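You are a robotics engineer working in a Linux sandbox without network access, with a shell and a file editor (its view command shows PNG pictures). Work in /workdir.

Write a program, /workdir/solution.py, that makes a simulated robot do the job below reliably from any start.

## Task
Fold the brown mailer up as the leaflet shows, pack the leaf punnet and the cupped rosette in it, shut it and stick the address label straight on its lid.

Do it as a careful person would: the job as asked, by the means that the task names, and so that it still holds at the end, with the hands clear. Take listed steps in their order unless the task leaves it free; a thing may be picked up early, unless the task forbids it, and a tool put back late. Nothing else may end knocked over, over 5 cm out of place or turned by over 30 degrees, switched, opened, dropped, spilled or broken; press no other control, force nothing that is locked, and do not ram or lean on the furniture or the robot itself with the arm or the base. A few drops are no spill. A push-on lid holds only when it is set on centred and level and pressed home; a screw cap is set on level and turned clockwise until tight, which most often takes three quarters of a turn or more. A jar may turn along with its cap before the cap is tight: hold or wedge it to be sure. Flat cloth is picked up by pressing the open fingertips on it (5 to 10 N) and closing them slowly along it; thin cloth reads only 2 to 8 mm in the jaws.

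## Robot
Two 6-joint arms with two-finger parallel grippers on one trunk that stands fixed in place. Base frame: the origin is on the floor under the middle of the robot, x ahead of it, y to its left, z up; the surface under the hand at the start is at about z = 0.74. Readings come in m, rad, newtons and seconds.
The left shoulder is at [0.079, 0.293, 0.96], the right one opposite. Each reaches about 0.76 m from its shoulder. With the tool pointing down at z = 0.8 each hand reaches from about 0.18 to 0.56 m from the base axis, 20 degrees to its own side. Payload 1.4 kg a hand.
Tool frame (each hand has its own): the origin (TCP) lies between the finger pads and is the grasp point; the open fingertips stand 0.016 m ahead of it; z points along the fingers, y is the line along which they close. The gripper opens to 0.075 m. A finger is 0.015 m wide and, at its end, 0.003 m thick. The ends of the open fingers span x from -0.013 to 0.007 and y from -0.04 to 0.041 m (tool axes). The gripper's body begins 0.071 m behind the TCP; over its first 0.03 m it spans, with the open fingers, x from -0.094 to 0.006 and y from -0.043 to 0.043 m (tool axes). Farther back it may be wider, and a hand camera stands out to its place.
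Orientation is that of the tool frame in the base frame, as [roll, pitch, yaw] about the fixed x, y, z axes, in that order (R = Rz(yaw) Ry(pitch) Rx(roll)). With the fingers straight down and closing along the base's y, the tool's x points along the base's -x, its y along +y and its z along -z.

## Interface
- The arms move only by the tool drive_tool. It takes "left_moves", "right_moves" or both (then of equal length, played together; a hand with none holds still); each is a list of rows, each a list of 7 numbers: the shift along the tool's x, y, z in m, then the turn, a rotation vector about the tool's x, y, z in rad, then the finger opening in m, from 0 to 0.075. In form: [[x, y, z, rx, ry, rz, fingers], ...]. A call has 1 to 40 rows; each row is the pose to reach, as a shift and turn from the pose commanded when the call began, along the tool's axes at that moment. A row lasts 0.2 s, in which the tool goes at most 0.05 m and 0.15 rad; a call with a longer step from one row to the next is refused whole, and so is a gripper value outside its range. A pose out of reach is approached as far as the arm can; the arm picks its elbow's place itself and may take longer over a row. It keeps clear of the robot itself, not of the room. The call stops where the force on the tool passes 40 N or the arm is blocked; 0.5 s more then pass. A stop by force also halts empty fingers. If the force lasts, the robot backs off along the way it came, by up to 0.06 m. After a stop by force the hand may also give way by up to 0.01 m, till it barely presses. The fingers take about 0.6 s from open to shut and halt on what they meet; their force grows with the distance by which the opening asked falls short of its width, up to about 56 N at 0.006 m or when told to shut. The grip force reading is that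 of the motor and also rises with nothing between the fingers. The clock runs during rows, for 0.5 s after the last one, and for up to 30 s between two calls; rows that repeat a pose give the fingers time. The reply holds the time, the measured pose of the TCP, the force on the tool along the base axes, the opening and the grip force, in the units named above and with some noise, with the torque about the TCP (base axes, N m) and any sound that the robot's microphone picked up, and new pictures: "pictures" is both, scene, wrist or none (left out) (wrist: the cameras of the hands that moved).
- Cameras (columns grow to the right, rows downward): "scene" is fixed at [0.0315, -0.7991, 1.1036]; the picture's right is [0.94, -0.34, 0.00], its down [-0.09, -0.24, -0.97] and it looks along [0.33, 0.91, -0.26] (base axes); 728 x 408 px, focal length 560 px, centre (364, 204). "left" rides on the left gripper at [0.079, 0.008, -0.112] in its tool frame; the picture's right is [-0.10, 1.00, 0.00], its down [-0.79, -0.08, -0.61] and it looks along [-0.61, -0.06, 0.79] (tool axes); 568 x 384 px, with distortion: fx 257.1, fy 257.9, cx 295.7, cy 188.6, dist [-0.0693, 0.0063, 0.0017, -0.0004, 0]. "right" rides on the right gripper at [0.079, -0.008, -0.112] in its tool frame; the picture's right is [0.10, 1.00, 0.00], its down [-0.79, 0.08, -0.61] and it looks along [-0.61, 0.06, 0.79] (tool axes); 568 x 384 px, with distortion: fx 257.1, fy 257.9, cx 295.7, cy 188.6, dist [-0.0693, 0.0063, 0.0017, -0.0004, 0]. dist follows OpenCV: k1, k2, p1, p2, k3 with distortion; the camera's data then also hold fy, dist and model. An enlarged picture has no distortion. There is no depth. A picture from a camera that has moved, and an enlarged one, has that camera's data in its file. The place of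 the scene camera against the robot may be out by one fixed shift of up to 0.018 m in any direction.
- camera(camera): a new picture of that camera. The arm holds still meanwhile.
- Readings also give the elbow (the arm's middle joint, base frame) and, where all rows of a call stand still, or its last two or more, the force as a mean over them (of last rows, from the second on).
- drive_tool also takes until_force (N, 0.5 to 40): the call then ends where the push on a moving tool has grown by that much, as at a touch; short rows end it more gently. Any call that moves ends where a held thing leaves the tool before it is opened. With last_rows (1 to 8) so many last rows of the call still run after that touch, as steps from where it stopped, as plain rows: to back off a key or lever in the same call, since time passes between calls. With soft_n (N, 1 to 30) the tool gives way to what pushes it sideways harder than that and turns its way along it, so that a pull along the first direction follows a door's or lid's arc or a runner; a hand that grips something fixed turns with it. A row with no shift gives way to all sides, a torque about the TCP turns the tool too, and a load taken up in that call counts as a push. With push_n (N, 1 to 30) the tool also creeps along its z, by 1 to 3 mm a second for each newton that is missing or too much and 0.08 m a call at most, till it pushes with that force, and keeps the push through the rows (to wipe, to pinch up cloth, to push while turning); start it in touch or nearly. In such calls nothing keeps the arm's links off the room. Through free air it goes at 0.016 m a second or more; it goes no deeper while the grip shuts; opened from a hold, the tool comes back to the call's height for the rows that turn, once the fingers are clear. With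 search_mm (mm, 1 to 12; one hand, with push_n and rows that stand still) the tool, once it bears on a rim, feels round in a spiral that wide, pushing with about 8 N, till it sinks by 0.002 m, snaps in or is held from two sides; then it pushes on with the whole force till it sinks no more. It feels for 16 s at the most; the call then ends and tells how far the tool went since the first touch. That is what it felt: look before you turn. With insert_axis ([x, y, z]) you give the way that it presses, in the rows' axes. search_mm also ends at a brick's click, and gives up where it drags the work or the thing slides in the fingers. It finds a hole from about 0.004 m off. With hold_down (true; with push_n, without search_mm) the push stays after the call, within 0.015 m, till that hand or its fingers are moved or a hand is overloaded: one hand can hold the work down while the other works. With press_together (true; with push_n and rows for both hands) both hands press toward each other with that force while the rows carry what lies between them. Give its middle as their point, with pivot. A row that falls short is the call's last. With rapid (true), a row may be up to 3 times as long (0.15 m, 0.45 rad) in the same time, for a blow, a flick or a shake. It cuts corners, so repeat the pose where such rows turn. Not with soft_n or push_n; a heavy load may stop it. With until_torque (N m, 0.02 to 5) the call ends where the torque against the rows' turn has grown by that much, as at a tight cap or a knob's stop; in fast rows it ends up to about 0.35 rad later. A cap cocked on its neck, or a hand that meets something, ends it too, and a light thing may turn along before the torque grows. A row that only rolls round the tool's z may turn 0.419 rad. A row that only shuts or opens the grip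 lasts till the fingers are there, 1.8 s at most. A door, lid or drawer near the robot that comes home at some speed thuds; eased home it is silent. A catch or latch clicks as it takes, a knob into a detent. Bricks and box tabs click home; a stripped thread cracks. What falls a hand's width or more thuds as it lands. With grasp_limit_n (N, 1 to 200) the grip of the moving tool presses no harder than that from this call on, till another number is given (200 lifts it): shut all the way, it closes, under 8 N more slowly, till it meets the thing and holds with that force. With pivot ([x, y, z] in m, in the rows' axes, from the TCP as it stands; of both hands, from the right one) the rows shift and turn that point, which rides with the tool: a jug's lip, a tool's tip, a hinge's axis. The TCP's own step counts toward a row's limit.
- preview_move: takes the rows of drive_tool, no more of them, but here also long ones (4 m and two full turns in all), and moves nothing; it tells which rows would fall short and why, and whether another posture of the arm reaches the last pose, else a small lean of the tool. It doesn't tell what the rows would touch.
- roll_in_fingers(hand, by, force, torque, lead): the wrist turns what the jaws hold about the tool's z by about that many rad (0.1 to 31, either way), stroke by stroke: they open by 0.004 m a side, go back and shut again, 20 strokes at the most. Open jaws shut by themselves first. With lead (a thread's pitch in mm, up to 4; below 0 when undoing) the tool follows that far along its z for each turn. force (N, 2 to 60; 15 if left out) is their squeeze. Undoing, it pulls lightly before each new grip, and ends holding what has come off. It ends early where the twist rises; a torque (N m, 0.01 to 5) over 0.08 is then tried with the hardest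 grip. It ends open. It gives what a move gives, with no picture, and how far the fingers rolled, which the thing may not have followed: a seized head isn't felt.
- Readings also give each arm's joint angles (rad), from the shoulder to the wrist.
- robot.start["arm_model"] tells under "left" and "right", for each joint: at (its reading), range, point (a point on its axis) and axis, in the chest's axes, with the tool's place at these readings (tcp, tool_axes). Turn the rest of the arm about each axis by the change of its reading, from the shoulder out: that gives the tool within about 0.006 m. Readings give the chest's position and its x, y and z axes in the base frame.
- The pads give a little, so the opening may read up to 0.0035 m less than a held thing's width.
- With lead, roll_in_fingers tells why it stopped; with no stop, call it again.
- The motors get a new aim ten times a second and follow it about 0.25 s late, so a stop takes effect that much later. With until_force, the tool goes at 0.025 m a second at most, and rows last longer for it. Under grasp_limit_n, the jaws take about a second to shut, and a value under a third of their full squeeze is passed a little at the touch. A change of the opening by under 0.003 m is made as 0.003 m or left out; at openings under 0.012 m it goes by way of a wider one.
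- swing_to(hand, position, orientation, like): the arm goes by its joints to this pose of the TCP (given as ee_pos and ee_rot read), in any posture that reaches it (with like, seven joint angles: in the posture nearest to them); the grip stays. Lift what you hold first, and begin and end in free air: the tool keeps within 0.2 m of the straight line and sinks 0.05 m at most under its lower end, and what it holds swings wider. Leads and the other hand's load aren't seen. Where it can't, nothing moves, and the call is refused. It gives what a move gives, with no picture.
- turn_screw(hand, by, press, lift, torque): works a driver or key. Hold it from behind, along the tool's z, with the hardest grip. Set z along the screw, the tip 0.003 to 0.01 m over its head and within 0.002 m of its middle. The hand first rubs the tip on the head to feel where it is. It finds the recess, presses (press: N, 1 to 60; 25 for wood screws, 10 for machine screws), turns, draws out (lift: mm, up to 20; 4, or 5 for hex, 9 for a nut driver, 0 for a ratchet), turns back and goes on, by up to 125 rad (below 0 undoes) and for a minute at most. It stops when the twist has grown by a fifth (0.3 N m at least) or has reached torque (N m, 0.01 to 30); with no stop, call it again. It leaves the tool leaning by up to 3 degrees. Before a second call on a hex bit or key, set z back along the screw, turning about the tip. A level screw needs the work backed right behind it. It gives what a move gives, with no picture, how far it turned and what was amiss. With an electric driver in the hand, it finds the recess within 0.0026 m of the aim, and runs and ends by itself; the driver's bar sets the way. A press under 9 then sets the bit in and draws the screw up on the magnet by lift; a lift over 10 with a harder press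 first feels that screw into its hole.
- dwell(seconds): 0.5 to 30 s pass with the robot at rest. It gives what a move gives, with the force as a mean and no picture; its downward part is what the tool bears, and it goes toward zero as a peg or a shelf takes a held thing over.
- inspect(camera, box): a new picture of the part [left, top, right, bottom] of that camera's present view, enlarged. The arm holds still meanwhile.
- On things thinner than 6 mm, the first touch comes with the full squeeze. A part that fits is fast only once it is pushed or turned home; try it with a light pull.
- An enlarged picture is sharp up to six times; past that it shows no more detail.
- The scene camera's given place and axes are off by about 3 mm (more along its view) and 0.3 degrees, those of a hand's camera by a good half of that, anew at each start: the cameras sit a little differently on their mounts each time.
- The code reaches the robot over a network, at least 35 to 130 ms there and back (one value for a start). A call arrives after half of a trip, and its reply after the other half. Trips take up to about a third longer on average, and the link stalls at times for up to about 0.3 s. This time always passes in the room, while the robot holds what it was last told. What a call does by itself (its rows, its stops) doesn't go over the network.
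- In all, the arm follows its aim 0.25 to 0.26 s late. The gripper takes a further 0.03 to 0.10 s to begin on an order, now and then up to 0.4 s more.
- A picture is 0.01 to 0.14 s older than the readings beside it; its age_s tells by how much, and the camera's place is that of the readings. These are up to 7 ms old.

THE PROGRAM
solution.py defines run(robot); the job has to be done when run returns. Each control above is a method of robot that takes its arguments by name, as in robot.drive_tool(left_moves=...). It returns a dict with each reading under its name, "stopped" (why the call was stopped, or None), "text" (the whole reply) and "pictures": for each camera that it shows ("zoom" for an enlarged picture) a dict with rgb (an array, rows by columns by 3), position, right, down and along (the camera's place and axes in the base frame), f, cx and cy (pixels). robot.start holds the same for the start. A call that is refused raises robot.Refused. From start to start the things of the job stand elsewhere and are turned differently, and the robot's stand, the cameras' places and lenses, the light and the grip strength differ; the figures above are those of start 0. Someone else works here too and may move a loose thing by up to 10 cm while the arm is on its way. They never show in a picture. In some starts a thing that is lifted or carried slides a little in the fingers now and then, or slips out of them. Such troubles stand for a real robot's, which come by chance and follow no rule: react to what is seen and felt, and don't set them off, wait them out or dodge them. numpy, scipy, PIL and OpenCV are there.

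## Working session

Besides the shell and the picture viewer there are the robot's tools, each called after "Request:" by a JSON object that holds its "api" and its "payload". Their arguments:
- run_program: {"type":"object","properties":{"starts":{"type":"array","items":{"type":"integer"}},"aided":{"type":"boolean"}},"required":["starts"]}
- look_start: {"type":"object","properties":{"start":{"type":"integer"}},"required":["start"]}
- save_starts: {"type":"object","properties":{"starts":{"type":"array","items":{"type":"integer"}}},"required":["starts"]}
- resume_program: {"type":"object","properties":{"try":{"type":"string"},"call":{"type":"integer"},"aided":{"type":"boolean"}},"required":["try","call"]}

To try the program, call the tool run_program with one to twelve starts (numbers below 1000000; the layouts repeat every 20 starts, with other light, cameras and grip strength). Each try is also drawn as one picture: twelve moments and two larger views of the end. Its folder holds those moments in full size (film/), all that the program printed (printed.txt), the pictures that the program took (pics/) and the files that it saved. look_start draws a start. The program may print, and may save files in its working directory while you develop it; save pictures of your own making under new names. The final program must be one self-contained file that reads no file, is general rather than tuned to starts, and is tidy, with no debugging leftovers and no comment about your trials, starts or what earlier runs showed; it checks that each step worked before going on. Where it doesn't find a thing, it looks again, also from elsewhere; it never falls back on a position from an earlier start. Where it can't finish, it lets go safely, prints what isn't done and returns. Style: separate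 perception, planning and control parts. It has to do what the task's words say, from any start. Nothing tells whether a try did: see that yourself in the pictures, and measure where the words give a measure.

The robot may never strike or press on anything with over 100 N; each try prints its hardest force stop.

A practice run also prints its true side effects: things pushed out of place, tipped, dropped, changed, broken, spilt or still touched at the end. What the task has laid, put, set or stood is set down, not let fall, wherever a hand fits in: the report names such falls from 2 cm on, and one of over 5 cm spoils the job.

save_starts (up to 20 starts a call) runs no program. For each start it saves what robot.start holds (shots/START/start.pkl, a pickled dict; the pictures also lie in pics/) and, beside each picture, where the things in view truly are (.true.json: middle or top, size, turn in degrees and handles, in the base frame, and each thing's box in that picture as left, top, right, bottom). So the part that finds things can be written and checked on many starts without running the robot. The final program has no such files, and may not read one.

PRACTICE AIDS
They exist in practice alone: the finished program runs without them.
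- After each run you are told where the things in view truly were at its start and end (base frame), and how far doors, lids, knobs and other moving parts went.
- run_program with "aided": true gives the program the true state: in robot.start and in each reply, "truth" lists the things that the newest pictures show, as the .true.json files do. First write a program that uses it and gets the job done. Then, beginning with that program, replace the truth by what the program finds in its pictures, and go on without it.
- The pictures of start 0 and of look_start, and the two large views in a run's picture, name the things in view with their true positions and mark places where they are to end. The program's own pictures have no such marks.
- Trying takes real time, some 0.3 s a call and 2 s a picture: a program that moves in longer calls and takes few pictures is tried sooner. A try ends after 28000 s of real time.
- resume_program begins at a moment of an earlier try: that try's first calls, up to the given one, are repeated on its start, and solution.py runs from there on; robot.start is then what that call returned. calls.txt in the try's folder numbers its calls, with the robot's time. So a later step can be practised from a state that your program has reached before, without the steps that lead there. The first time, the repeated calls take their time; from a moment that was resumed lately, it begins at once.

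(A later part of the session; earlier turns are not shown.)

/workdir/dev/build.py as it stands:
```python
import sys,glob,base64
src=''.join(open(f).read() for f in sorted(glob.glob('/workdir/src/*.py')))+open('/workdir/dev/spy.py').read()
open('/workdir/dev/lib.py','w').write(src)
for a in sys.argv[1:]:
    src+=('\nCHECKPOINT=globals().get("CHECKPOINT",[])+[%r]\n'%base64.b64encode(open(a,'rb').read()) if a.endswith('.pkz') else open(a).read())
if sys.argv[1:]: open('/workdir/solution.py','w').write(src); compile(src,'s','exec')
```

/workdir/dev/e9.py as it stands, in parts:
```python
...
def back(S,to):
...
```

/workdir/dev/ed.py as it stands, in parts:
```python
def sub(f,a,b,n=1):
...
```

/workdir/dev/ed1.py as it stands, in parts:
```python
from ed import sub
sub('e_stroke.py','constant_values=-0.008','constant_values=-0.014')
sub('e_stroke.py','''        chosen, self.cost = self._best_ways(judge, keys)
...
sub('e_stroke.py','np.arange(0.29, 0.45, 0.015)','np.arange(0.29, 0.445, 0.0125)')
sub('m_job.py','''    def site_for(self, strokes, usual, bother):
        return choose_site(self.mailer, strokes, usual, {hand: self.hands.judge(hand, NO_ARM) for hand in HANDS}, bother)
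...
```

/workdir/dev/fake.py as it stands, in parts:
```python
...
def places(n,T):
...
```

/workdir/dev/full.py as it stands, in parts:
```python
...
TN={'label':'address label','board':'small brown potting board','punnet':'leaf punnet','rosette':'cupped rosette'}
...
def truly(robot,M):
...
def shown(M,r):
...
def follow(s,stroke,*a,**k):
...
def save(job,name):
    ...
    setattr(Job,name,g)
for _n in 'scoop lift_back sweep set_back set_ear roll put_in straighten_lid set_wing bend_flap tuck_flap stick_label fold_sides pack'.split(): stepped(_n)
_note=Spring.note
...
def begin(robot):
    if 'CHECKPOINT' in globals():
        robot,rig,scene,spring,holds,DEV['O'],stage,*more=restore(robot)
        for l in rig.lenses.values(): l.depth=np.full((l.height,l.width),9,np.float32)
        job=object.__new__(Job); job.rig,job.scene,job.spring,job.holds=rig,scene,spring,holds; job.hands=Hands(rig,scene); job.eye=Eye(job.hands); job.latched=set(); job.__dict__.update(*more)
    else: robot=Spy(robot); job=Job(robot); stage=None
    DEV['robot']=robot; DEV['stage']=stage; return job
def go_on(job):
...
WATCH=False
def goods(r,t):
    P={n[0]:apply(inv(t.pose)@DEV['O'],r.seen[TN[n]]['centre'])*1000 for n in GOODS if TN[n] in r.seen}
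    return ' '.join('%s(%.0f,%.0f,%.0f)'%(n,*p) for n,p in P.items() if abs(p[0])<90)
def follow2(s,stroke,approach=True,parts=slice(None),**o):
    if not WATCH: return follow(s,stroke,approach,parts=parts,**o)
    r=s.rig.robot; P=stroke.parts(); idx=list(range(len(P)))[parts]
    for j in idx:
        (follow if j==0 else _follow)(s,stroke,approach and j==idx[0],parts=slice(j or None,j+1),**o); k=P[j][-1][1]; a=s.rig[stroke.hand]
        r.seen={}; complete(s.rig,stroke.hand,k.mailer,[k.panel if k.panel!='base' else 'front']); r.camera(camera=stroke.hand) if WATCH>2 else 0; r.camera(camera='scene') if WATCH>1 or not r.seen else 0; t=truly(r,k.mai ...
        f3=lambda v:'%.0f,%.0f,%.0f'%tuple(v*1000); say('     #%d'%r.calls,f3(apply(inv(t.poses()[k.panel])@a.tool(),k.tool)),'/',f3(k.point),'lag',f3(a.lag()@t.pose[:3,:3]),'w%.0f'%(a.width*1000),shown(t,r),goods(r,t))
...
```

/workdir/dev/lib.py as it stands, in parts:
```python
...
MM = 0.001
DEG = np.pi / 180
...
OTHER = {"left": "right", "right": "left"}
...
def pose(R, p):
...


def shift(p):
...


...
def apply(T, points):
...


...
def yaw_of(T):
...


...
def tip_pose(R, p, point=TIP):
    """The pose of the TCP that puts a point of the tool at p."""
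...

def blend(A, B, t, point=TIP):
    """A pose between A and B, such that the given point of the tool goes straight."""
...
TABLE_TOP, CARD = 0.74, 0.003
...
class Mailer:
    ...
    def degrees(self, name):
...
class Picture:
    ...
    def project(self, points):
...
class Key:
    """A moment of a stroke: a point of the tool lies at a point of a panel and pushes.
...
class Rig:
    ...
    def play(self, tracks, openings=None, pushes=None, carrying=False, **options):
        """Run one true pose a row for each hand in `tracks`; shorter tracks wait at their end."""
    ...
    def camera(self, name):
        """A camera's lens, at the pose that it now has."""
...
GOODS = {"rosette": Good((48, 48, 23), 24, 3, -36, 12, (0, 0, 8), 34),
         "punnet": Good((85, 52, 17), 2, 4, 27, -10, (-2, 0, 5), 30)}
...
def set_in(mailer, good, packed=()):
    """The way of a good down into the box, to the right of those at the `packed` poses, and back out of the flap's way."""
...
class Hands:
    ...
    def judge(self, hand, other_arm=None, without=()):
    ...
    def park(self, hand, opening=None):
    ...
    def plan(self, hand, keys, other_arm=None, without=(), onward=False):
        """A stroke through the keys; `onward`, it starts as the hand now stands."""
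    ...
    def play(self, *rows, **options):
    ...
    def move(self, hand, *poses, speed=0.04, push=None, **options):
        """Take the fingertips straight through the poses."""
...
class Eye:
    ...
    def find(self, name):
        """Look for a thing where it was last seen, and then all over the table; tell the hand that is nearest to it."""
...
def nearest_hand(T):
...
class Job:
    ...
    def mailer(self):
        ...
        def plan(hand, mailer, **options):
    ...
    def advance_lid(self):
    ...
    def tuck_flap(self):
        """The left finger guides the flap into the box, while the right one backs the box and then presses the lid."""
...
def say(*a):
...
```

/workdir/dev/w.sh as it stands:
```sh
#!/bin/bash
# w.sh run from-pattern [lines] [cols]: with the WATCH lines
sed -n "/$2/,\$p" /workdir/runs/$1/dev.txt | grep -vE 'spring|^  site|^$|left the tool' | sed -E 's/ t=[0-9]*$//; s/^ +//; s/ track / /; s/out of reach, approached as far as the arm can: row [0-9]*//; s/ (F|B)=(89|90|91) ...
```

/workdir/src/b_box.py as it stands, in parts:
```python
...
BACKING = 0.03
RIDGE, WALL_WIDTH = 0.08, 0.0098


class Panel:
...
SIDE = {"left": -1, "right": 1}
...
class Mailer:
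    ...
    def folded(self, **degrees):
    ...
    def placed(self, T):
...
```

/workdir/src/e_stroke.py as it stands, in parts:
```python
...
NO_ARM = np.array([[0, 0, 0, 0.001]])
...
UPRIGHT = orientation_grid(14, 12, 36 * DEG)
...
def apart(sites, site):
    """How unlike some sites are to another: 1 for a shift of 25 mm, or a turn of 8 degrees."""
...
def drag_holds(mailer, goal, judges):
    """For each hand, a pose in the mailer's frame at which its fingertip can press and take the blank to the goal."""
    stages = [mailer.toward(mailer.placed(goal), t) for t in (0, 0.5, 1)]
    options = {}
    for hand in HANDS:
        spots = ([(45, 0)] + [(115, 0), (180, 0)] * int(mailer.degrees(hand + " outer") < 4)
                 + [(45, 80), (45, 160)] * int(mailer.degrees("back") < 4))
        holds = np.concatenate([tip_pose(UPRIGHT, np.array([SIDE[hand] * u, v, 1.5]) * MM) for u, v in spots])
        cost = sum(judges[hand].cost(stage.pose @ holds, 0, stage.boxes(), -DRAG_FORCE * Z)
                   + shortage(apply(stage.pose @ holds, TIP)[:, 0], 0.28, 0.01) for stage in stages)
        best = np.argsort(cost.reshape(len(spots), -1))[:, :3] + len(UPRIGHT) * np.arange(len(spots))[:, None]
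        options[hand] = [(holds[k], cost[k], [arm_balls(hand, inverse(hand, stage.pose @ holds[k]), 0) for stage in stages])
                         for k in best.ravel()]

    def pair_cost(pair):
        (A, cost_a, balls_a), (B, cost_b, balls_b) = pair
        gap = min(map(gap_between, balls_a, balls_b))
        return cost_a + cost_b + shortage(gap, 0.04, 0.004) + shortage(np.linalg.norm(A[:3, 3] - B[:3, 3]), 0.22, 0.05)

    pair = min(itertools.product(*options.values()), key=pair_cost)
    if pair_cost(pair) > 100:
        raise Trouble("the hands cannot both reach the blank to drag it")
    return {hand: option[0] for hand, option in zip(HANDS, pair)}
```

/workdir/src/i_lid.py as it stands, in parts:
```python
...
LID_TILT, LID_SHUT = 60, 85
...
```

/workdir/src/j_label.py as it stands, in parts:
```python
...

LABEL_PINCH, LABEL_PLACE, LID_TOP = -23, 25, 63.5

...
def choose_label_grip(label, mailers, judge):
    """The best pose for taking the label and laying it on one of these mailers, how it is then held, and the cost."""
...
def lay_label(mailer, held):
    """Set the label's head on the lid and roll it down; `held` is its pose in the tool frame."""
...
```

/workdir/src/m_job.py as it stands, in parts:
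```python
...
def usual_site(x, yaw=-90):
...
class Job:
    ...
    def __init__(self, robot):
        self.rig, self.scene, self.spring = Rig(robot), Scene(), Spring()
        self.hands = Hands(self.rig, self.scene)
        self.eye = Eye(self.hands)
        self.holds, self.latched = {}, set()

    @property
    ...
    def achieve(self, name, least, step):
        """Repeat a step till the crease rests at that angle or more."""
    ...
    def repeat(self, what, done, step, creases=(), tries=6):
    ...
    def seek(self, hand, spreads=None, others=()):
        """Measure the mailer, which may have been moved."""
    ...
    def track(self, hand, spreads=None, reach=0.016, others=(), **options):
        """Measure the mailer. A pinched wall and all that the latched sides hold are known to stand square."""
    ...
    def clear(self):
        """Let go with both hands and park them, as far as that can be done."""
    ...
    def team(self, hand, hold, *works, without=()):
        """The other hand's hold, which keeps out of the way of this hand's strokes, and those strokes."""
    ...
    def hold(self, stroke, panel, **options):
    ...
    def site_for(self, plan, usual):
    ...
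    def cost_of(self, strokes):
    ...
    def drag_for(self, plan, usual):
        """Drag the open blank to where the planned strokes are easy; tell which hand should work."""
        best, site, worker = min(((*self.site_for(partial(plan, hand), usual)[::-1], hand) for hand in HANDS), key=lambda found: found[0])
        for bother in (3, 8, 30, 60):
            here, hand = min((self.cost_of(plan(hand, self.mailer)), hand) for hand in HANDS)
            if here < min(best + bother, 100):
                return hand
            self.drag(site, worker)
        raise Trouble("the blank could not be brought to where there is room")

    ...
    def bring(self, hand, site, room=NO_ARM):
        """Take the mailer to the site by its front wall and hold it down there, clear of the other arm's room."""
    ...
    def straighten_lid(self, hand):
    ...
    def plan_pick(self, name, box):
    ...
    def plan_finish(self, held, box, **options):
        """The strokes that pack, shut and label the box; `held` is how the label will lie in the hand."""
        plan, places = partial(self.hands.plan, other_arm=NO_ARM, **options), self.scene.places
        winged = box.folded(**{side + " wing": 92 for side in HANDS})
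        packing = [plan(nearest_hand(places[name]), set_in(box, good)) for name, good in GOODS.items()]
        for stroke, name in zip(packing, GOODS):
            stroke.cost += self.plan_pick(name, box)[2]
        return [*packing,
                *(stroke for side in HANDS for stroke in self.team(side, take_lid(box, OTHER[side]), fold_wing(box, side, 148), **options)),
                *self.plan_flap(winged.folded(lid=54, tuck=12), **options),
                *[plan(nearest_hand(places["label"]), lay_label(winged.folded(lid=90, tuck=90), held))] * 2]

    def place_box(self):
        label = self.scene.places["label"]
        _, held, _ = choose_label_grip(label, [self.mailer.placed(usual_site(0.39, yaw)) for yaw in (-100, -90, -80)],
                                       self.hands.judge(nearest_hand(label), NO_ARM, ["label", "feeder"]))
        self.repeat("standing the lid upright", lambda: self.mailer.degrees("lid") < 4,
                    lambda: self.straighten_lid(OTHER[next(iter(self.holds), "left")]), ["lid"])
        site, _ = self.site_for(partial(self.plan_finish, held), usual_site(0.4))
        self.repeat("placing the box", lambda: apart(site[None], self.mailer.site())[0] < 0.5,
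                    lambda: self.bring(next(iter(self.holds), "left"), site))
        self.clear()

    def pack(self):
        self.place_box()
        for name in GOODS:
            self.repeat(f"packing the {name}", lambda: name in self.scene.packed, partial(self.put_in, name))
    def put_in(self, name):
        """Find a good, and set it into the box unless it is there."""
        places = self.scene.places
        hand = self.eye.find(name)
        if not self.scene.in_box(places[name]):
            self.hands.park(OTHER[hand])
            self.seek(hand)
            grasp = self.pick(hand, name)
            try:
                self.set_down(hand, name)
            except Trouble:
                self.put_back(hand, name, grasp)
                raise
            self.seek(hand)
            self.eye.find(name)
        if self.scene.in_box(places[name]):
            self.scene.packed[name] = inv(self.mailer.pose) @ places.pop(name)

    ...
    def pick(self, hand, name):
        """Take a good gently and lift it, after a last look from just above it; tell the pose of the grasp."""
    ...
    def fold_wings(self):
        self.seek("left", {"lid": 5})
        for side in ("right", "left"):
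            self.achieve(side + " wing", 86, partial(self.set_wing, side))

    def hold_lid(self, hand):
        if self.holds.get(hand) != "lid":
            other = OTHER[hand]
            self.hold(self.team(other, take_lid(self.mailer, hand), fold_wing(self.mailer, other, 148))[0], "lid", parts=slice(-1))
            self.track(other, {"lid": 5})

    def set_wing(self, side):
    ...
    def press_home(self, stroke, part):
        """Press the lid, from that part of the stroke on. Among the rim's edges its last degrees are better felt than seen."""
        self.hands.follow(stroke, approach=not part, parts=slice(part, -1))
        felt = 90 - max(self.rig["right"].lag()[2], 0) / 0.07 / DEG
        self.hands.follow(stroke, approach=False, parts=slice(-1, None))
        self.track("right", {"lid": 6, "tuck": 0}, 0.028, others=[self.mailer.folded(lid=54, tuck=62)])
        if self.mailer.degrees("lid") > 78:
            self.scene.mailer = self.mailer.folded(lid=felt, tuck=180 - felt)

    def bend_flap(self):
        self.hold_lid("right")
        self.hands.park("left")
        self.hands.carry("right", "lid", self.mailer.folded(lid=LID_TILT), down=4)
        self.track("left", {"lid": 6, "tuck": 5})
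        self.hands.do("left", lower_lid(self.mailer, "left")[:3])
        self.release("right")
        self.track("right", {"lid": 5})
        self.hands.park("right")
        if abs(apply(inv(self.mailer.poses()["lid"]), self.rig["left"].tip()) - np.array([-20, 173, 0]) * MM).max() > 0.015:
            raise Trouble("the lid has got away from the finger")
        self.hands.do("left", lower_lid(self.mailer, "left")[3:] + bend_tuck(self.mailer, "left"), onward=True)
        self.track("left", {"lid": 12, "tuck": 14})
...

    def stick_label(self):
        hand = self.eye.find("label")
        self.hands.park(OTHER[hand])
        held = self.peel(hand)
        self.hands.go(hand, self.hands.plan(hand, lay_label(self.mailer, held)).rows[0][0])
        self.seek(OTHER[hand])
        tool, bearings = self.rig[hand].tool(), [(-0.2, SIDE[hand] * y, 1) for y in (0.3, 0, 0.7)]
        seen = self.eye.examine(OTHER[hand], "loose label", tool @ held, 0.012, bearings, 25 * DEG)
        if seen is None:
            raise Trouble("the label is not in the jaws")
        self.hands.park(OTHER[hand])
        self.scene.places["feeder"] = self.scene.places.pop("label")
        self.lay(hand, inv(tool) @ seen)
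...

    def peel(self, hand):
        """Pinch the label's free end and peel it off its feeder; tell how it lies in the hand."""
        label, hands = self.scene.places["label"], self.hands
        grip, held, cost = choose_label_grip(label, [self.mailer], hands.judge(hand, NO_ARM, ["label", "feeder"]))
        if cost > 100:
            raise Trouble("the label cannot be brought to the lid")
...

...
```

```bash
cd /workdir/dev && ./w.sh 114_start34 '#592 set_wing' 52 150
```

```text
#592 set_wing right
#594 left stroke on lid cost 9.3 
#604 -49,197,-12 / -48,197,0 lag -1,-0,-1 w34 F?90 (367 -20 0 -94.2)
#606 -48,198,-1 / -48,197,0 lag 0,0,1 w2 F?90 (370 -18 1 -97.7)
#609 r2 s=0.54 (370 -18 1 -97.7) | 0.6 0.3 -0.6 0.2°  
#609 right stroke on right wing cost 1.9 
#618 116,153,-12 / 115,154,-12 lag -0,-0,-0 w46 F?90 B?90 (371 -18 1 -97.7)
#620 116,154,-9 / 117,156,-2 lag -1,-7,-1 w46 F?90 rw=52 (368 -15 -0 -99.5)
#622 114,157,-9 / 117,158,-2 lag 0,-3,-1 w46 F?90 rw=68 (368 -16 0 -99.4)
#624 96,163,-3 / 102,167,-2 lag 1,2,-3 w30 F?90 rw=132 (369 -16 1 -98.9)
#627 96,165,-1 / 100,167,-2 lag -1,6,-2 w18 F?90 rw=159 (370 -17 0 -97.8)
#629 101,175,-68 / 106,177,-65 lag 1,0,-2 w42 F?90 B?90 rw=92 (370 -17 0 -97.8)
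#632 r2 s=0.55 rw=92 (370 -17 0 -97.8) | 0.0 1.0 0.0 0.1°  
#632 set_wing left
#636 right stroke on lid cost 6.8 
#646 49,196,-0 / 48,197,0 lag 2,-3,-2 w34 F?90 rw=92 (370 -17 -0 -97.8)
#648 50,195,-1 / 48,197,0 lag 2,-5,-2 w2 F?90 L=-3 rw=92 (364 -15 1 -98.3)
#651 l2 s=0.58 L=-4 rw=92 (364 -15 0 -98.3) | -1.9 -0.1 -0.7 0.3°  
#651 left stroke on left wing cost 1.9 
#659 -116,153,-13 / -115,154,-12 lag 1,1,0 w46 F?90 L=-4 rw=92 (364 -15 -0 -98.3)
#661 -118,157,-9 / -117,156,-2 lag 3,-7,1 w46 F?90 B?90 L=-4 lw=54 rw=92 (361 -16 0 -96.6)
#663 -115,162,-8 / -117,158,-2 lag 3,-3,4 w46 F?90 L=-4 lw=70 rw=92 (361 -16 0 -96.6)
#665 -96,166,-5 / -102,167,-2 lag -0,0,0 w29 F?90 L=-4 lw=132 rw=92 (361 -16 0 -96.6)
#668 -95,167,-2 / -100,167,-2 lag -1,2,1 w17 F?90 L=-4 lw=154 rw=92 (361 -16 0 -97.3)
#670 -101,179,-68 / -106,177,-65 lag 1,-2,2 w42 F?90 L=-4 lw=92 rw=92 (361 -16 0 -97.2)
#673 l2 s=0.56 L=-4 lw=92 rw=92 (362 -16 0 -97.2) | 0.8 0.1 -0.1 -0.0°  
#673 bend_flap 
#678 l2 s=0.67 L=60 lw=92 rw=92 (360 -16 0 -96.6) | 1.2 0.6 -0.3 0.2°  
#678 left stroke on lid cost 0.0 
#688 -21,173,-10 / -22,173,-9 lag 0,-1,1 w0 F?90 L=60 lw=92 rw=92 (360 -16 0 -96.6)
#690 -22,172,-5 / -20,173,-1 lag -2,2,4 w0 F?90 L=61 lw=92 rw=92 (360 -16 0 -96.6)
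#695 left stroke on lid cost 9.6 
#697 -15,168,-6 / -20,173,-2 lag 4,3,-1 w0 F?90 L=78 lw=92 rw=92 (360 -16 0 -96.6)
#700 -14,175,-5 / -20,173,-2 lag 6,-3,2 w0 F?90 L=88 lw=92 rw=92 (360 -16 0 -96.6)
#702 -14,174,-6 / -20,173,-2 lag 2,10,2 w69 F?91 L=88 lw=92 rw=92 (373 -14 0 -97.1)
#704 -13,174,-5 / -20,173,-2 lag 3,10,1 w69 F?91 L=88 T=3 lw=92 rw=92 (373 -14 0 -97.1)
#706 -12,177,-3 / -20,173,-2 lag 4,6,1 w66 F?91 L=87 T=33 lw=92 rw=92 (373 -14 1 -97.1)
#708 -19,175,-28 / -20,173,-26 lag -2,6,-1 w72 F?91 L=54 T=12 lw=92 rw=92 (373 -14 -0 -97.2)
#711 l2 s=0.62 B?91 L=54 T=12 lw=92 rw=92 (373 -14 -0 -97.2) | -1.5 0.1 -0.5 0.4°  
#711 tuck_flap 
#712 right stroke on back cost 0.4 
#721 -22,100,-12 / -20,101,-12 lag -0,-0,-0 w0 F?91 L=54 T?110 lw=92 rw=92 (373 -14 -0 -97.2)
#723 -21,100,-7 / -20,101,-4 lag -0,1,0 w0 F?91 L=54 T?110 lw=92 rw=92 (372 -14 0 -96.5)
#723 left stroke on tuck cost 4.9 
#733 -28,263,5 / -20,265,-2 lag -2,-2,-3 w0 F?91 L=52 T=12 lw=92 rw=92 (371 -16 -0 -95.0)
#735 -32,267,7 / -20,265,-2 lag -5,-6,-2 w0 F?91 L=60 T=25 lw=92 rw=92 (372 -16 -0 -94.4)
#738 -31,274,-1 / -20,265,-2 lag 1,25,-2 w0 F?91 L=30 T=114 lw=92 rw=92 (349 -18 2 -93.2) tilt u0 v3
#740 -30,273,1 / -20,265,-2 lag -0,10,-0 w0 F?90 L=31 T=114 lw=92 rw=92 (349 -17 3 -93.3) tilt u-0 v3
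#742 -30,272,2 / -20,265,-2 lag -3,0,-1 w0 F?91 L=34 T=117 lw=92 rw=92 (355 -16 4 -92.6) tilt u-0 v4
#744 -29,272,1 / -20,265,-2 lag -3,-1,-3 w0 F?90 L=35 T=132 lw=92 rw=92 (355 -16 4 -92.6) tilt u-0 v5
#747 right stroke on lid cost 3.6 
#752 27,183,-3 / 32,182,-1 lag -0,7,10 w0 F?88 B?88 L=60 T=119 lw=92 rw=92 (369 -17 0 -96.2)
```

```bash
cd /workdir/dev && python3 - <<'EOF'
s=open('full.py').read()
s=s.replace("r.camera(camera='scene') if WATCH>1 or not r.seen else 0; t=truly(r,k.mailer)","r.camera(camera='scene') if WATCH>1 or not r.seen else 0; spot(s.rig,k.mailer); t=truly(r,k.mailer)")
s=s.replace("def goods(r,t):","""def spot(rig,M):
    r=rig.robot
    if DEV['stage'] in('folding the wings','shutting the lid') and TN['punnet'] not in r.seen and 'truth' in r.start:
        c=rig.camera('scene'); at=np.clip(c.project(apply(M.pose,[.028,0,.01])),[62,36],[c.width-62,c.height-36]); r.inspect(camera='scene',box=[int(x) for x in (*(at-[61,35]),*(at+[61,35]))])
def goods(r,t):""")
open('full.py','w').write(s)
EOF
cat > r2.py <<'EOF'
USE_TRUTH=False; WATCH=0; STOP_AFTER='shutting the lid'
def peek(job):
    r=job.rig.robot; r.seen={}; M=job.mailer; spot(job.rig,M); t=truly(r,M); say('  peek',r.calls,shown(t,r),goods(r,t)); return t
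def tap(job,speed,run=50,over=15,**o):
    M=job.mailer; H=job.hands
    S=H.plan('right',[Key(M,'back',(10,110,-run-10)),Key(M,'back',(10,80,-run-4)),Key(M,'back',(10,80,-4),rigid=True)])
    H.follow(S,parts=slice(0)); A,B=S.corners[1][0],S.corners[2][0]; H.move('right',A)
    E=shift(-over*MM*M.pose[:3,1])@B
    n=int(np.ceil((run+over)*MM/(0.2*speed)))
    H.play({'right':[blend(A,E,k/n) for k in range(1,n+1)]+[E]},**o); H.move('right',A,S.corners[0][0])
    say('tap',speed,n,S.cost); job.scene.mailer=peek(job)
def run(robot):
    job=begin(robot); job.tuck_flap(); peek(job)
    for sp,run in ((.16,50),(.23,75),(.23,75),(.23,75)):
        tap(job,sp,run)
        job.advance_lid(); say('felt',job.mailer.degrees('lid')); peek(job)
        if job.mailer.degrees('lid')>85: break
    save(job,'end')
EOF
python3 build.py full.py r2.py ../runs/114_start34/ck_0711.pkz
```

```text
(no output)
```

Request:
{"api": "resume_program", "payload": {"try": "114_start34", "call": 711, "aided": true}}

```text
start 34: the program ran to its end; ended at 1854 s after 94 calls; force stops 0; side effects: none; picture: runs/116_start34/film.png
truly, at the start (base frame, m): brown mailer middle [0.237, 0.1, 0.741], turned -102.0 degrees; leaf punnet middle [0.42, 0.359, 0.76], turned 9.0 degrees; brown mailer inside top [0.241, 0.099, 0.743], turned -102.0 degrees; cupped rosette middle [0.405, 0.458, 0.763], turned 9.0 degrees; address label middle [0.33, -0.283, 0.815], turned -123.0 degrees; brown mailer right back ear middle [0.292, -0.016, 0.741], turned to 0.0 degrees (shut 90.0, open 0.0); brown mailer left inner wall middle [0.276, 0.279, 0.741], turned to -0.0 degrees (shut 90.0, open 0.0); brown mailer right outer wall middle [0.212, -0.013, 0.741], turned to -0.0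 degrees (shut 90.0, open 0.0); brown mailer right wall top middle [0.205, -0.047, 0.741], turned to -0.0 degrees (shut 90.0, open 0.0); brown mailer left wall top middle [0.268, 0.246, 0.741], turned to -0.0 degrees (shut 90.0, open 0.0); brown mailer back wall middle [0.315, 0.083, 0.741], turned to -0.0 degrees (shut 90.0, open 0.0); brown mailer right lid wing middle [0.372, -0.027, 0.741], turned to 0.0 degrees (shut 90.0, open 0.0); brown mailer right inner wall middle [0.198, -0.08, 0.741], turned to -0.0 degrees (shut 90.0, open 0.0); brown mailer left outer wall middle [0.261, 0.212, 0.741], turned to -0.0 degrees (shut 90.0, open 0.0); brown mailer right front ear middle [0.138, 0.017, 0.741], turned to -0.0 degrees (shut 90.0, open 0.0); brown mailer lid middle [0.392, 0.066, 0.741], turned to -0.0 degrees (shut 90.0, open 0.0)
truly, at the end (base frame, m): brown mailer middle [0.32, 0.017, 0.741], turned -121.0 degrees; address label middle [0.33, -0.283, 0.815], turned -123.0 degrees; brown mailer right wall top middle [0.279, -0.052, 0.805], turned to 89.4 degrees (shut 90.0, open 0.0); brown mailer lid middle [0.32, 0.017, 0.802], turned to 91.5 degrees (shut 90.0, open 0.0); brown mailer right lid wing middle [0.285, -0.046, 0.779], turned to 91.8 degrees (shut 90.0, open 0.0); brown mailer right outer wall middle [0.277, -0.055, 0.773], turned to 89.6 degrees (shut 90.0, open 0.0); brown mailer back wall middle [0.361, -0.008, 0.773], turned to 91.2 degrees (shut 90.0, open 0.0); brown mailer left wall top middle [0.36, 0.086, 0.804], turned to 93.4 degrees (shut 90.0, open 0.0); brown mailer tuck flap middle [0.28, 0.04, 0.772], turned to 88.1 degrees (shut 90.0, open 0.0); brown mailer front wall middle [0.277, 0.042, 0.773], turned to 89.2 degrees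 (shut 90.0, open 0.0); brown mailer left lid wing middle [0.357, 0.077, 0.779], turned to 92.0 degrees (shut 90.0, open 0.0); brown mailer left inner wall middle [0.358, 0.083, 0.773], turned to 85.9 degrees (shut 90.0, open 0.0); brown mailer left outer wall middle [0.362, 0.089, 0.773], turned to 89.6 degrees (shut 90.0, open 0.0); small brown potting board middle [0.412, 0.408, 0.746], turned 9.0 degrees; label feeder middle [0.37, -0.308, 0.777], turned -123.0 degrees; mailer leaflet middle [0.685, 0.096, 0.873], turned -92.0 degrees
truly, parts that move: brown mailer right back ear turns from 90 (shut) to 0 (open) degrees: 0 at the start, 0 to 0 on the way, 0 at the end; brown mailer left inner wall turns from 90 (shut) to 0 (open) degrees: -0 at the start, -0 to 85.9 on the way, 85.9 at the end; brown mailer right outer wall turns from 90 (shut) to 0 (open) degrees: -0 at the start, -0 to 89.6 on the way, 89.6 at the end; brown mailer right wall top turns from 90 (shut) to 0 (open) degrees: -0 at the start, -0 to 89.6 on the way, 89.4 at the end; brown mailer left wall top turns from 90 (shut) to 0 (open) degrees: -0 at the start, -0 to 93.5 on the way, 93.4 at the end; brown mailer back wall turns from 90 (shut) to 0 (open) degrees: -0 at the start, -0 to 91.3 on the way, 91.2 at the end; brown mailer right lid wing turns from 90 (shut) to 0 (open) degrees: 0 at the start, 0 to 91.9 on the way, 91.8 at the end; brown mailer right inner wall turns from 90 (shut) to 0 (open) degrees: -0 at the start, -0 to 89.9 on the way, 89.9 at the end
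```

```bash
cd /workdir/dev; cut -c1-170 ../runs/116_start34/dev.txt
```

```text
#711 tuck_flap  t=1644
  #711 right stroke on base cost 1.1 
  #720 left stroke on tuck cost 4.8 
  #736 right stroke on lid cost 3.6 
  #750 track r2 s=0.57 F=89 B=91 L=81 T=97 lw=92 rw=92 (375 -13 0 -104.3) | -2.1 1.5 0.3 0.0° L+5 T-7 lt-3 li+4 BAD  r(-37,6,12) p(28,-4,9)
  peek 751 F=89 B=91 L=81 T=97 lw=92 rw=92 (375 -13 0 -104.3) r(-37,6,12) p(28,-4,9)
  #751 right stroke on back cost 0.8 
tap 0.16 3 0.7891038043560213
  peek 758 F=89 B=91 L=81 T=97 lw=92 rw=92 (353 -7 0 -109.0) r(-36,7,12) p(28,-3,9)
  #768 track r2 s=0.54 F=89 B=91 L=81 T=97 lw=92 rw=92 (353 -7 0 -109.0) | -0.2 3.0 0.4 -1.1° T-6 lt-3 li+4   r(-36,7,12) p(28,-3,9)
felt 81.76699751897137
  peek 769 F=89 B=91 L=81 T=97 lw=92 rw=92 (353 -7 0 -109.0) r(-36,7,12) p(28,-3,9)
  #769 right stroke on back cost 1.0 
tap 0.23 2 1.0333283137603377
  peek 776 F=89 B=91 L=81 T=98 lw=92 rw=92 (332 6 0 -113.9) r(-36,10,12) p(29,-1,9)
  #786 track r2 s=0.57 F=89 B=91 L=81 T=97 lw=92 rw=92 (332 6 0 -113.9) | -0.1 2.3 0.5 -0.6° T-6 lt-3 li+4   r(-36,10,12) p(29,-1,9)
felt 81.87241309867967
  peek 787 F=89 B=91 L=81 T=97 lw=92 rw=92 (332 6 0 -113.9) r(-36,10,12) p(29,-1,9)
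  #787 right stroke on back cost 0.5 
tap 0.23 2 0.5062254671131611
  peek 794 F=89 B=91 L=81 T=97 lw=92 rw=92 (310 16 0 -120.9) r(-36,12,12) p(29,2,9)
  #804 track r2 s=0.54 F=89 B=91 L=92 T=88 lw=92 rw=92 (310 16 0 -120.9) | -0.5 0.7 0.2 0.1° lt-3 li+4   r(-36,12,13) p(29,1,9)
felt 90.0
  peek 805 F=89 B=91 L=92 T=88 lw=92 rw=92 (310 16 -0 -120.9) r(-36,12,13) p(29,1,9)
#805 end t=1853
```

```bash
cd /workdir/dev && python3 - <<'EOF'
from ed import sub
s=open('../src/i_lid.py').read()
s+='''

def run_up(mailer):
    """The start of a knock on the back wall, aimed so as to turn the box toward its usual heading, and where it meets the wall."""
    u = np.clip(yaw_of(mailer.pose) / DEG + 97, -6, 6)
    return [Key(mailer, "back", (u, 125, -60)), Key(mailer, "back", (u, 80, -70), stop=True), Key(mailer, "back", (u, 80, -4), rigid=True)]
'''
open('../src/i_lid.py','w').write(s)
sub('m_job.py','''            self.scene.mailer = self.mailer.folded(lid=felt, tuck=180 - felt)
''','''            self.scene.mailer = self.mailer.folded(lid=felt, tuck=180 - felt)
            if felt < LID_SHUT:
                self.knock()

    def knock(self):
        """Knock lightly on the back wall, so that a good which has slid under the flap slides back."""
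        stroke = self.hands.plan("right", run_up(self.mailer))
        self.hands.follow(stroke, parts=slice(1))
        start = self.rig["right"].goal
        self.hands.play({"right": [shift(-by * self.mailer.pose[:3, 1]) @ start for by in (0.045, 0.09, 0.09)]})
        self.scene.mailer = self.mailer.placed(self.mailer.pose @ shift(-0.03 * Y))
        self.hands.move("right", start, stroke.rows[0][0], speed=0.08)
        self.track("right", reach=0.028)
''')
sub('m_job.py','''        packing = [plan(nearest_hand(places[name]), set_in(box, good)) for name, good in GOODS.items()]
        for stroke, name in zip(packing, GOODS):
            stroke.cost += self.plan_pick(name, box)[2]
        return [*packing,
''','''        packing = {name: plan(nearest_hand(places[name]), set_in(box, good)) for name, good in GOODS.items() if name in places}
        for name, stroke in packing.items():
            stroke.cost += self.plan_pick(name, box)[2]
        return [*packing.values(),
''')
sub('m_job.py','''        label = self.scene.places["label"]
        _, held, _ = choose_label_grip(label, [self.mailer.placed(usual_site(0.39, yaw)) for yaw in (-100, -90, -80)],
                                       self.hands.judge(nearest_hand(label), NO_ARM, ["label", "feeder"]))
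        self.repeat("standing the lid upright", lambda: self.mailer.degrees("lid") < 4,
                    lambda: self.straighten_lid(OTHER[next(iter(self.holds), "left")]), ["lid"])
        site, _ = self.site_for(partial(self.plan_finish, held), usual_site(0.4))
        self.repeat("placing the box", lambda: apart(site[None], self.mailer.site())[0] < 0.5,
                    lambda: self.bring(next(iter(self.holds), "left"), site))
        self.clear()

    def pack(self):
        self.place_box()
''','''        """Stand the open box where the rest of the job is easy, and again if that has become much harder there."""
        plan = partial(self.plan_finish, self.label_grip()[1])
        if self.cost_of(plan(self.mailer)) > self.site_cost + 30:
            site, self.site_cost = self.site_for(plan, usual_site(0.4))
            self.repeat("placing the box", lambda: apart(site[None], self.mailer.site())[0] < 0.5,
                        lambda: self.bring(next(iter(self.holds), "left"), site))
            self.clear()

    def pack(self):
        self.repeat("standing the lid upright", lambda: self.mailer.degrees("lid") < 4,
                    lambda: self.straighten_lid(OTHER[next(iter(self.holds), "left")]), ["lid"])
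        self.place_box()
''')
sub('m_job.py','''        self.holds, self.latched = {}, set()
''','''        self.holds, self.latched, self.site_cost = {}, set(), -np.inf
''')
sub('m_job.py','''            self.seek(hand)
            grasp = self.pick(hand, name)''','''            self.seek(hand)
            self.place_box()
            grasp = self.pick(hand, name)''')
sub('m_job.py','''        for side in ("right", "left"):
            self.achieve(side + " wing", 86, partial(self.set_wing, side))
''','''        for side in ("right", "left"):
            self.achieve(side + " wing", 86, partial(self.set_wing, side))
''')
sub('m_job.py','''            other = OTHER[hand]
            self.hold(self.team(other, take_lid''','''            other = OTHER[hand]
            if self.mailer.degrees("lid") < 10:
                self.place_box()
            self.hold(self.team(other, take_lid''')
sub('m_job.py','''        hand = self.eye.find("label")
        self.hands.park(OTHER[hand])
        held = self.peel(hand)
''','''        hand = self.eye.find("label")
        _, held, least = self.label_grip()
        if self.label_grip(self.mailer)[2] > least + 25:
            self.drag_for(lambda _, box, **options: [self.hands.plan(hand, lay_label(box, held), NO_ARM, **options)], usual_site(0.4))
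        self.hands.park(OTHER[hand])
        held = self.peel(hand)
''')
sub('m_job.py','''    def stick_label(self):''','''    def label_grip(self, box=None):
        """How best to take the label for a box, or for one at a usual site."""
        label = self.scene.places["label"]
        boxes = [box] if box else [self.mailer.placed(usual_site(0.39, yaw)) for yaw in (-100, -90, -80)]
        return choose_label_grip(label, boxes, self.hands.judge(nearest_hand(label), NO_ARM, ["label", "feeder"]))

    def stick_label(self):''')
sub('m_job.py','''        grip, held, cost = choose_label_grip(label, [self.mailer], hands.judge(hand, NO_ARM, ["label", "feeder"]))
''','''        grip, held, cost = self.label_grip(self.mailer)
''')
sub('e_stroke.py','''        holds = np.concatenate([tip_pose(UPRIGHT, np.array([SIDE[hand] * u, v, 1.5]) * MM) for u, v in spots])
''','''        w = LID_TOP if mailer.degrees("lid") > 80 else CARD / 2 / MM
        holds = np.concatenate([tip_pose(UPRIGHT, np.array([SIDE[hand] * u, v, w]) * MM) for u, v in spots])
''')
sub('e_stroke.py','''can press and take the blank to the goal."""''','''can press and take the blank, or the shut box, to the goal."""''')
sub('e_stroke.py','''reach the blank to drag it''','''reach the mailer to drag it''')
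sub('j_label.py','LABEL_PINCH, LABEL_PLACE, LID_TOP = -23, 25, 63.5','LABEL_PINCH, LABEL_PLACE = -23, 25')
sub('b_box.py','RIDGE, WALL_WIDTH = 0.08, 0.0098\n','RIDGE, WALL_WIDTH = 0.08, 0.0098\nLID_TOP = 63.5\n')
sub('m_job.py','''"""Drag the open blank to where the planned strokes are easy; tell which hand should work."""''','''"""Drag the mailer to where the planned strokes are easy; tell which hand should work."""''')
sub('m_job.py','''the blank could not be brought to where there is room''','''the mailer could not be dragged to where there is room''')
s=open('full.py').read()
s=s.replace("job.latched=set(); job.__dict__","job.latched=set(); job.site_cost=30; job.__dict__")
s=s.replace("stick_label fold_sides pack'","stick_label fold_sides pack knock'")
open('full.py','w').write(s)
EOF
cat > r2.py <<'EOF'
USE_TRUTH=False; WATCH=0
def run(robot): go_on(begin(robot))
EOF
python3 build.py && ./dry.sh 4 11; grep -n "site\|bring" /tmp/fake4.txt | tail -8
```

```text
== 4: done sticking the label on #358 end real 132 t=1119
== 11: done sticking the label on #371 end real 143 t=1154
22:  site (353 -140 -90) 10.2
23:  #81 bring right (353 -140 -90)
31:  site (403 -180 -100) 5.4
32:  #106 bring right (403 -180 -100)
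42:  site (428 -20 -100) 10.4
43:  #137 bring left (428 -20 -100)
60:  site (365 -0 -85) 131.9
61:  #189 bring left (365 -0 -85)
```

```bash
cd /workdir; ls src; wc -l src/*.py; grep -n "site" /tmp/fake4.txt | head -20; echo; grep -n "site" /tmp/fake11.txt | head -20
```

```text
a_geom.py
b_body.py
b_box.py
b_scene.py
c_cam.py
d_flat.py
d_things.py
d_track.py
e_plan.py
e_stroke.py
f_ctl.py
g_folds.py
h_goods.py
i_lid.py
j_label.py
k_hands.py
l_eye.py
m_job.py
   185 src/a_geom.py
   120 src/b_body.py
    97 src/b_box.py
    44 src/b_scene.py
    90 src/c_cam.py
   197 src/d_flat.py
    95 src/d_things.py
   202 src/d_track.py
    65 src/e_plan.py
   279 src/e_stroke.py
   251 src/f_ctl.py
   248 src/g_folds.py
    41 src/h_goods.py
   153 src/i_lid.py
    47 src/j_label.py
   173 src/k_hands.py
   201 src/l_eye.py
   629 src/m_job.py
  3117 total
3:  site (290 -100 -65) 11.4
4:  site (302 -120 -95) 7.7
8:  site (353 -120 -75) 12.5
9:  site (353 -120 -100) 16.4
17:  site (353 -140 -90) 10.2
18:  site (403 -180 -100) 5.4
19:  site (340 -140 -85) 9.5
20:  site (428 -120 -65) 6.9
22:  site (353 -140 -90) 10.2
31:  site (403 -180 -100) 5.4
42:  site (428 -20 -100) 10.4
60:  site (365 -0 -85) 131.9

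3:  site (302 100 -80) 7.8
4:  site (290 120 -115) 17.5
8:  site (353 140 -80) 26.1
9:  site (353 40 -105) 14.0
17:  site (340 100 -100) 9.6
18:  site (440 120 -70) 5.3
19:  site (353 120 -85) 10.2
20:  site (365 200 -70) 5.0
22:  site (340 100 -100) 9.6
31:  site (440 120 -70) 5.3
43:  site (353 140 -90) 10.5
52:  site (390 200 -75) 5.3
63:  site (365 -0 -95) 91.6
```

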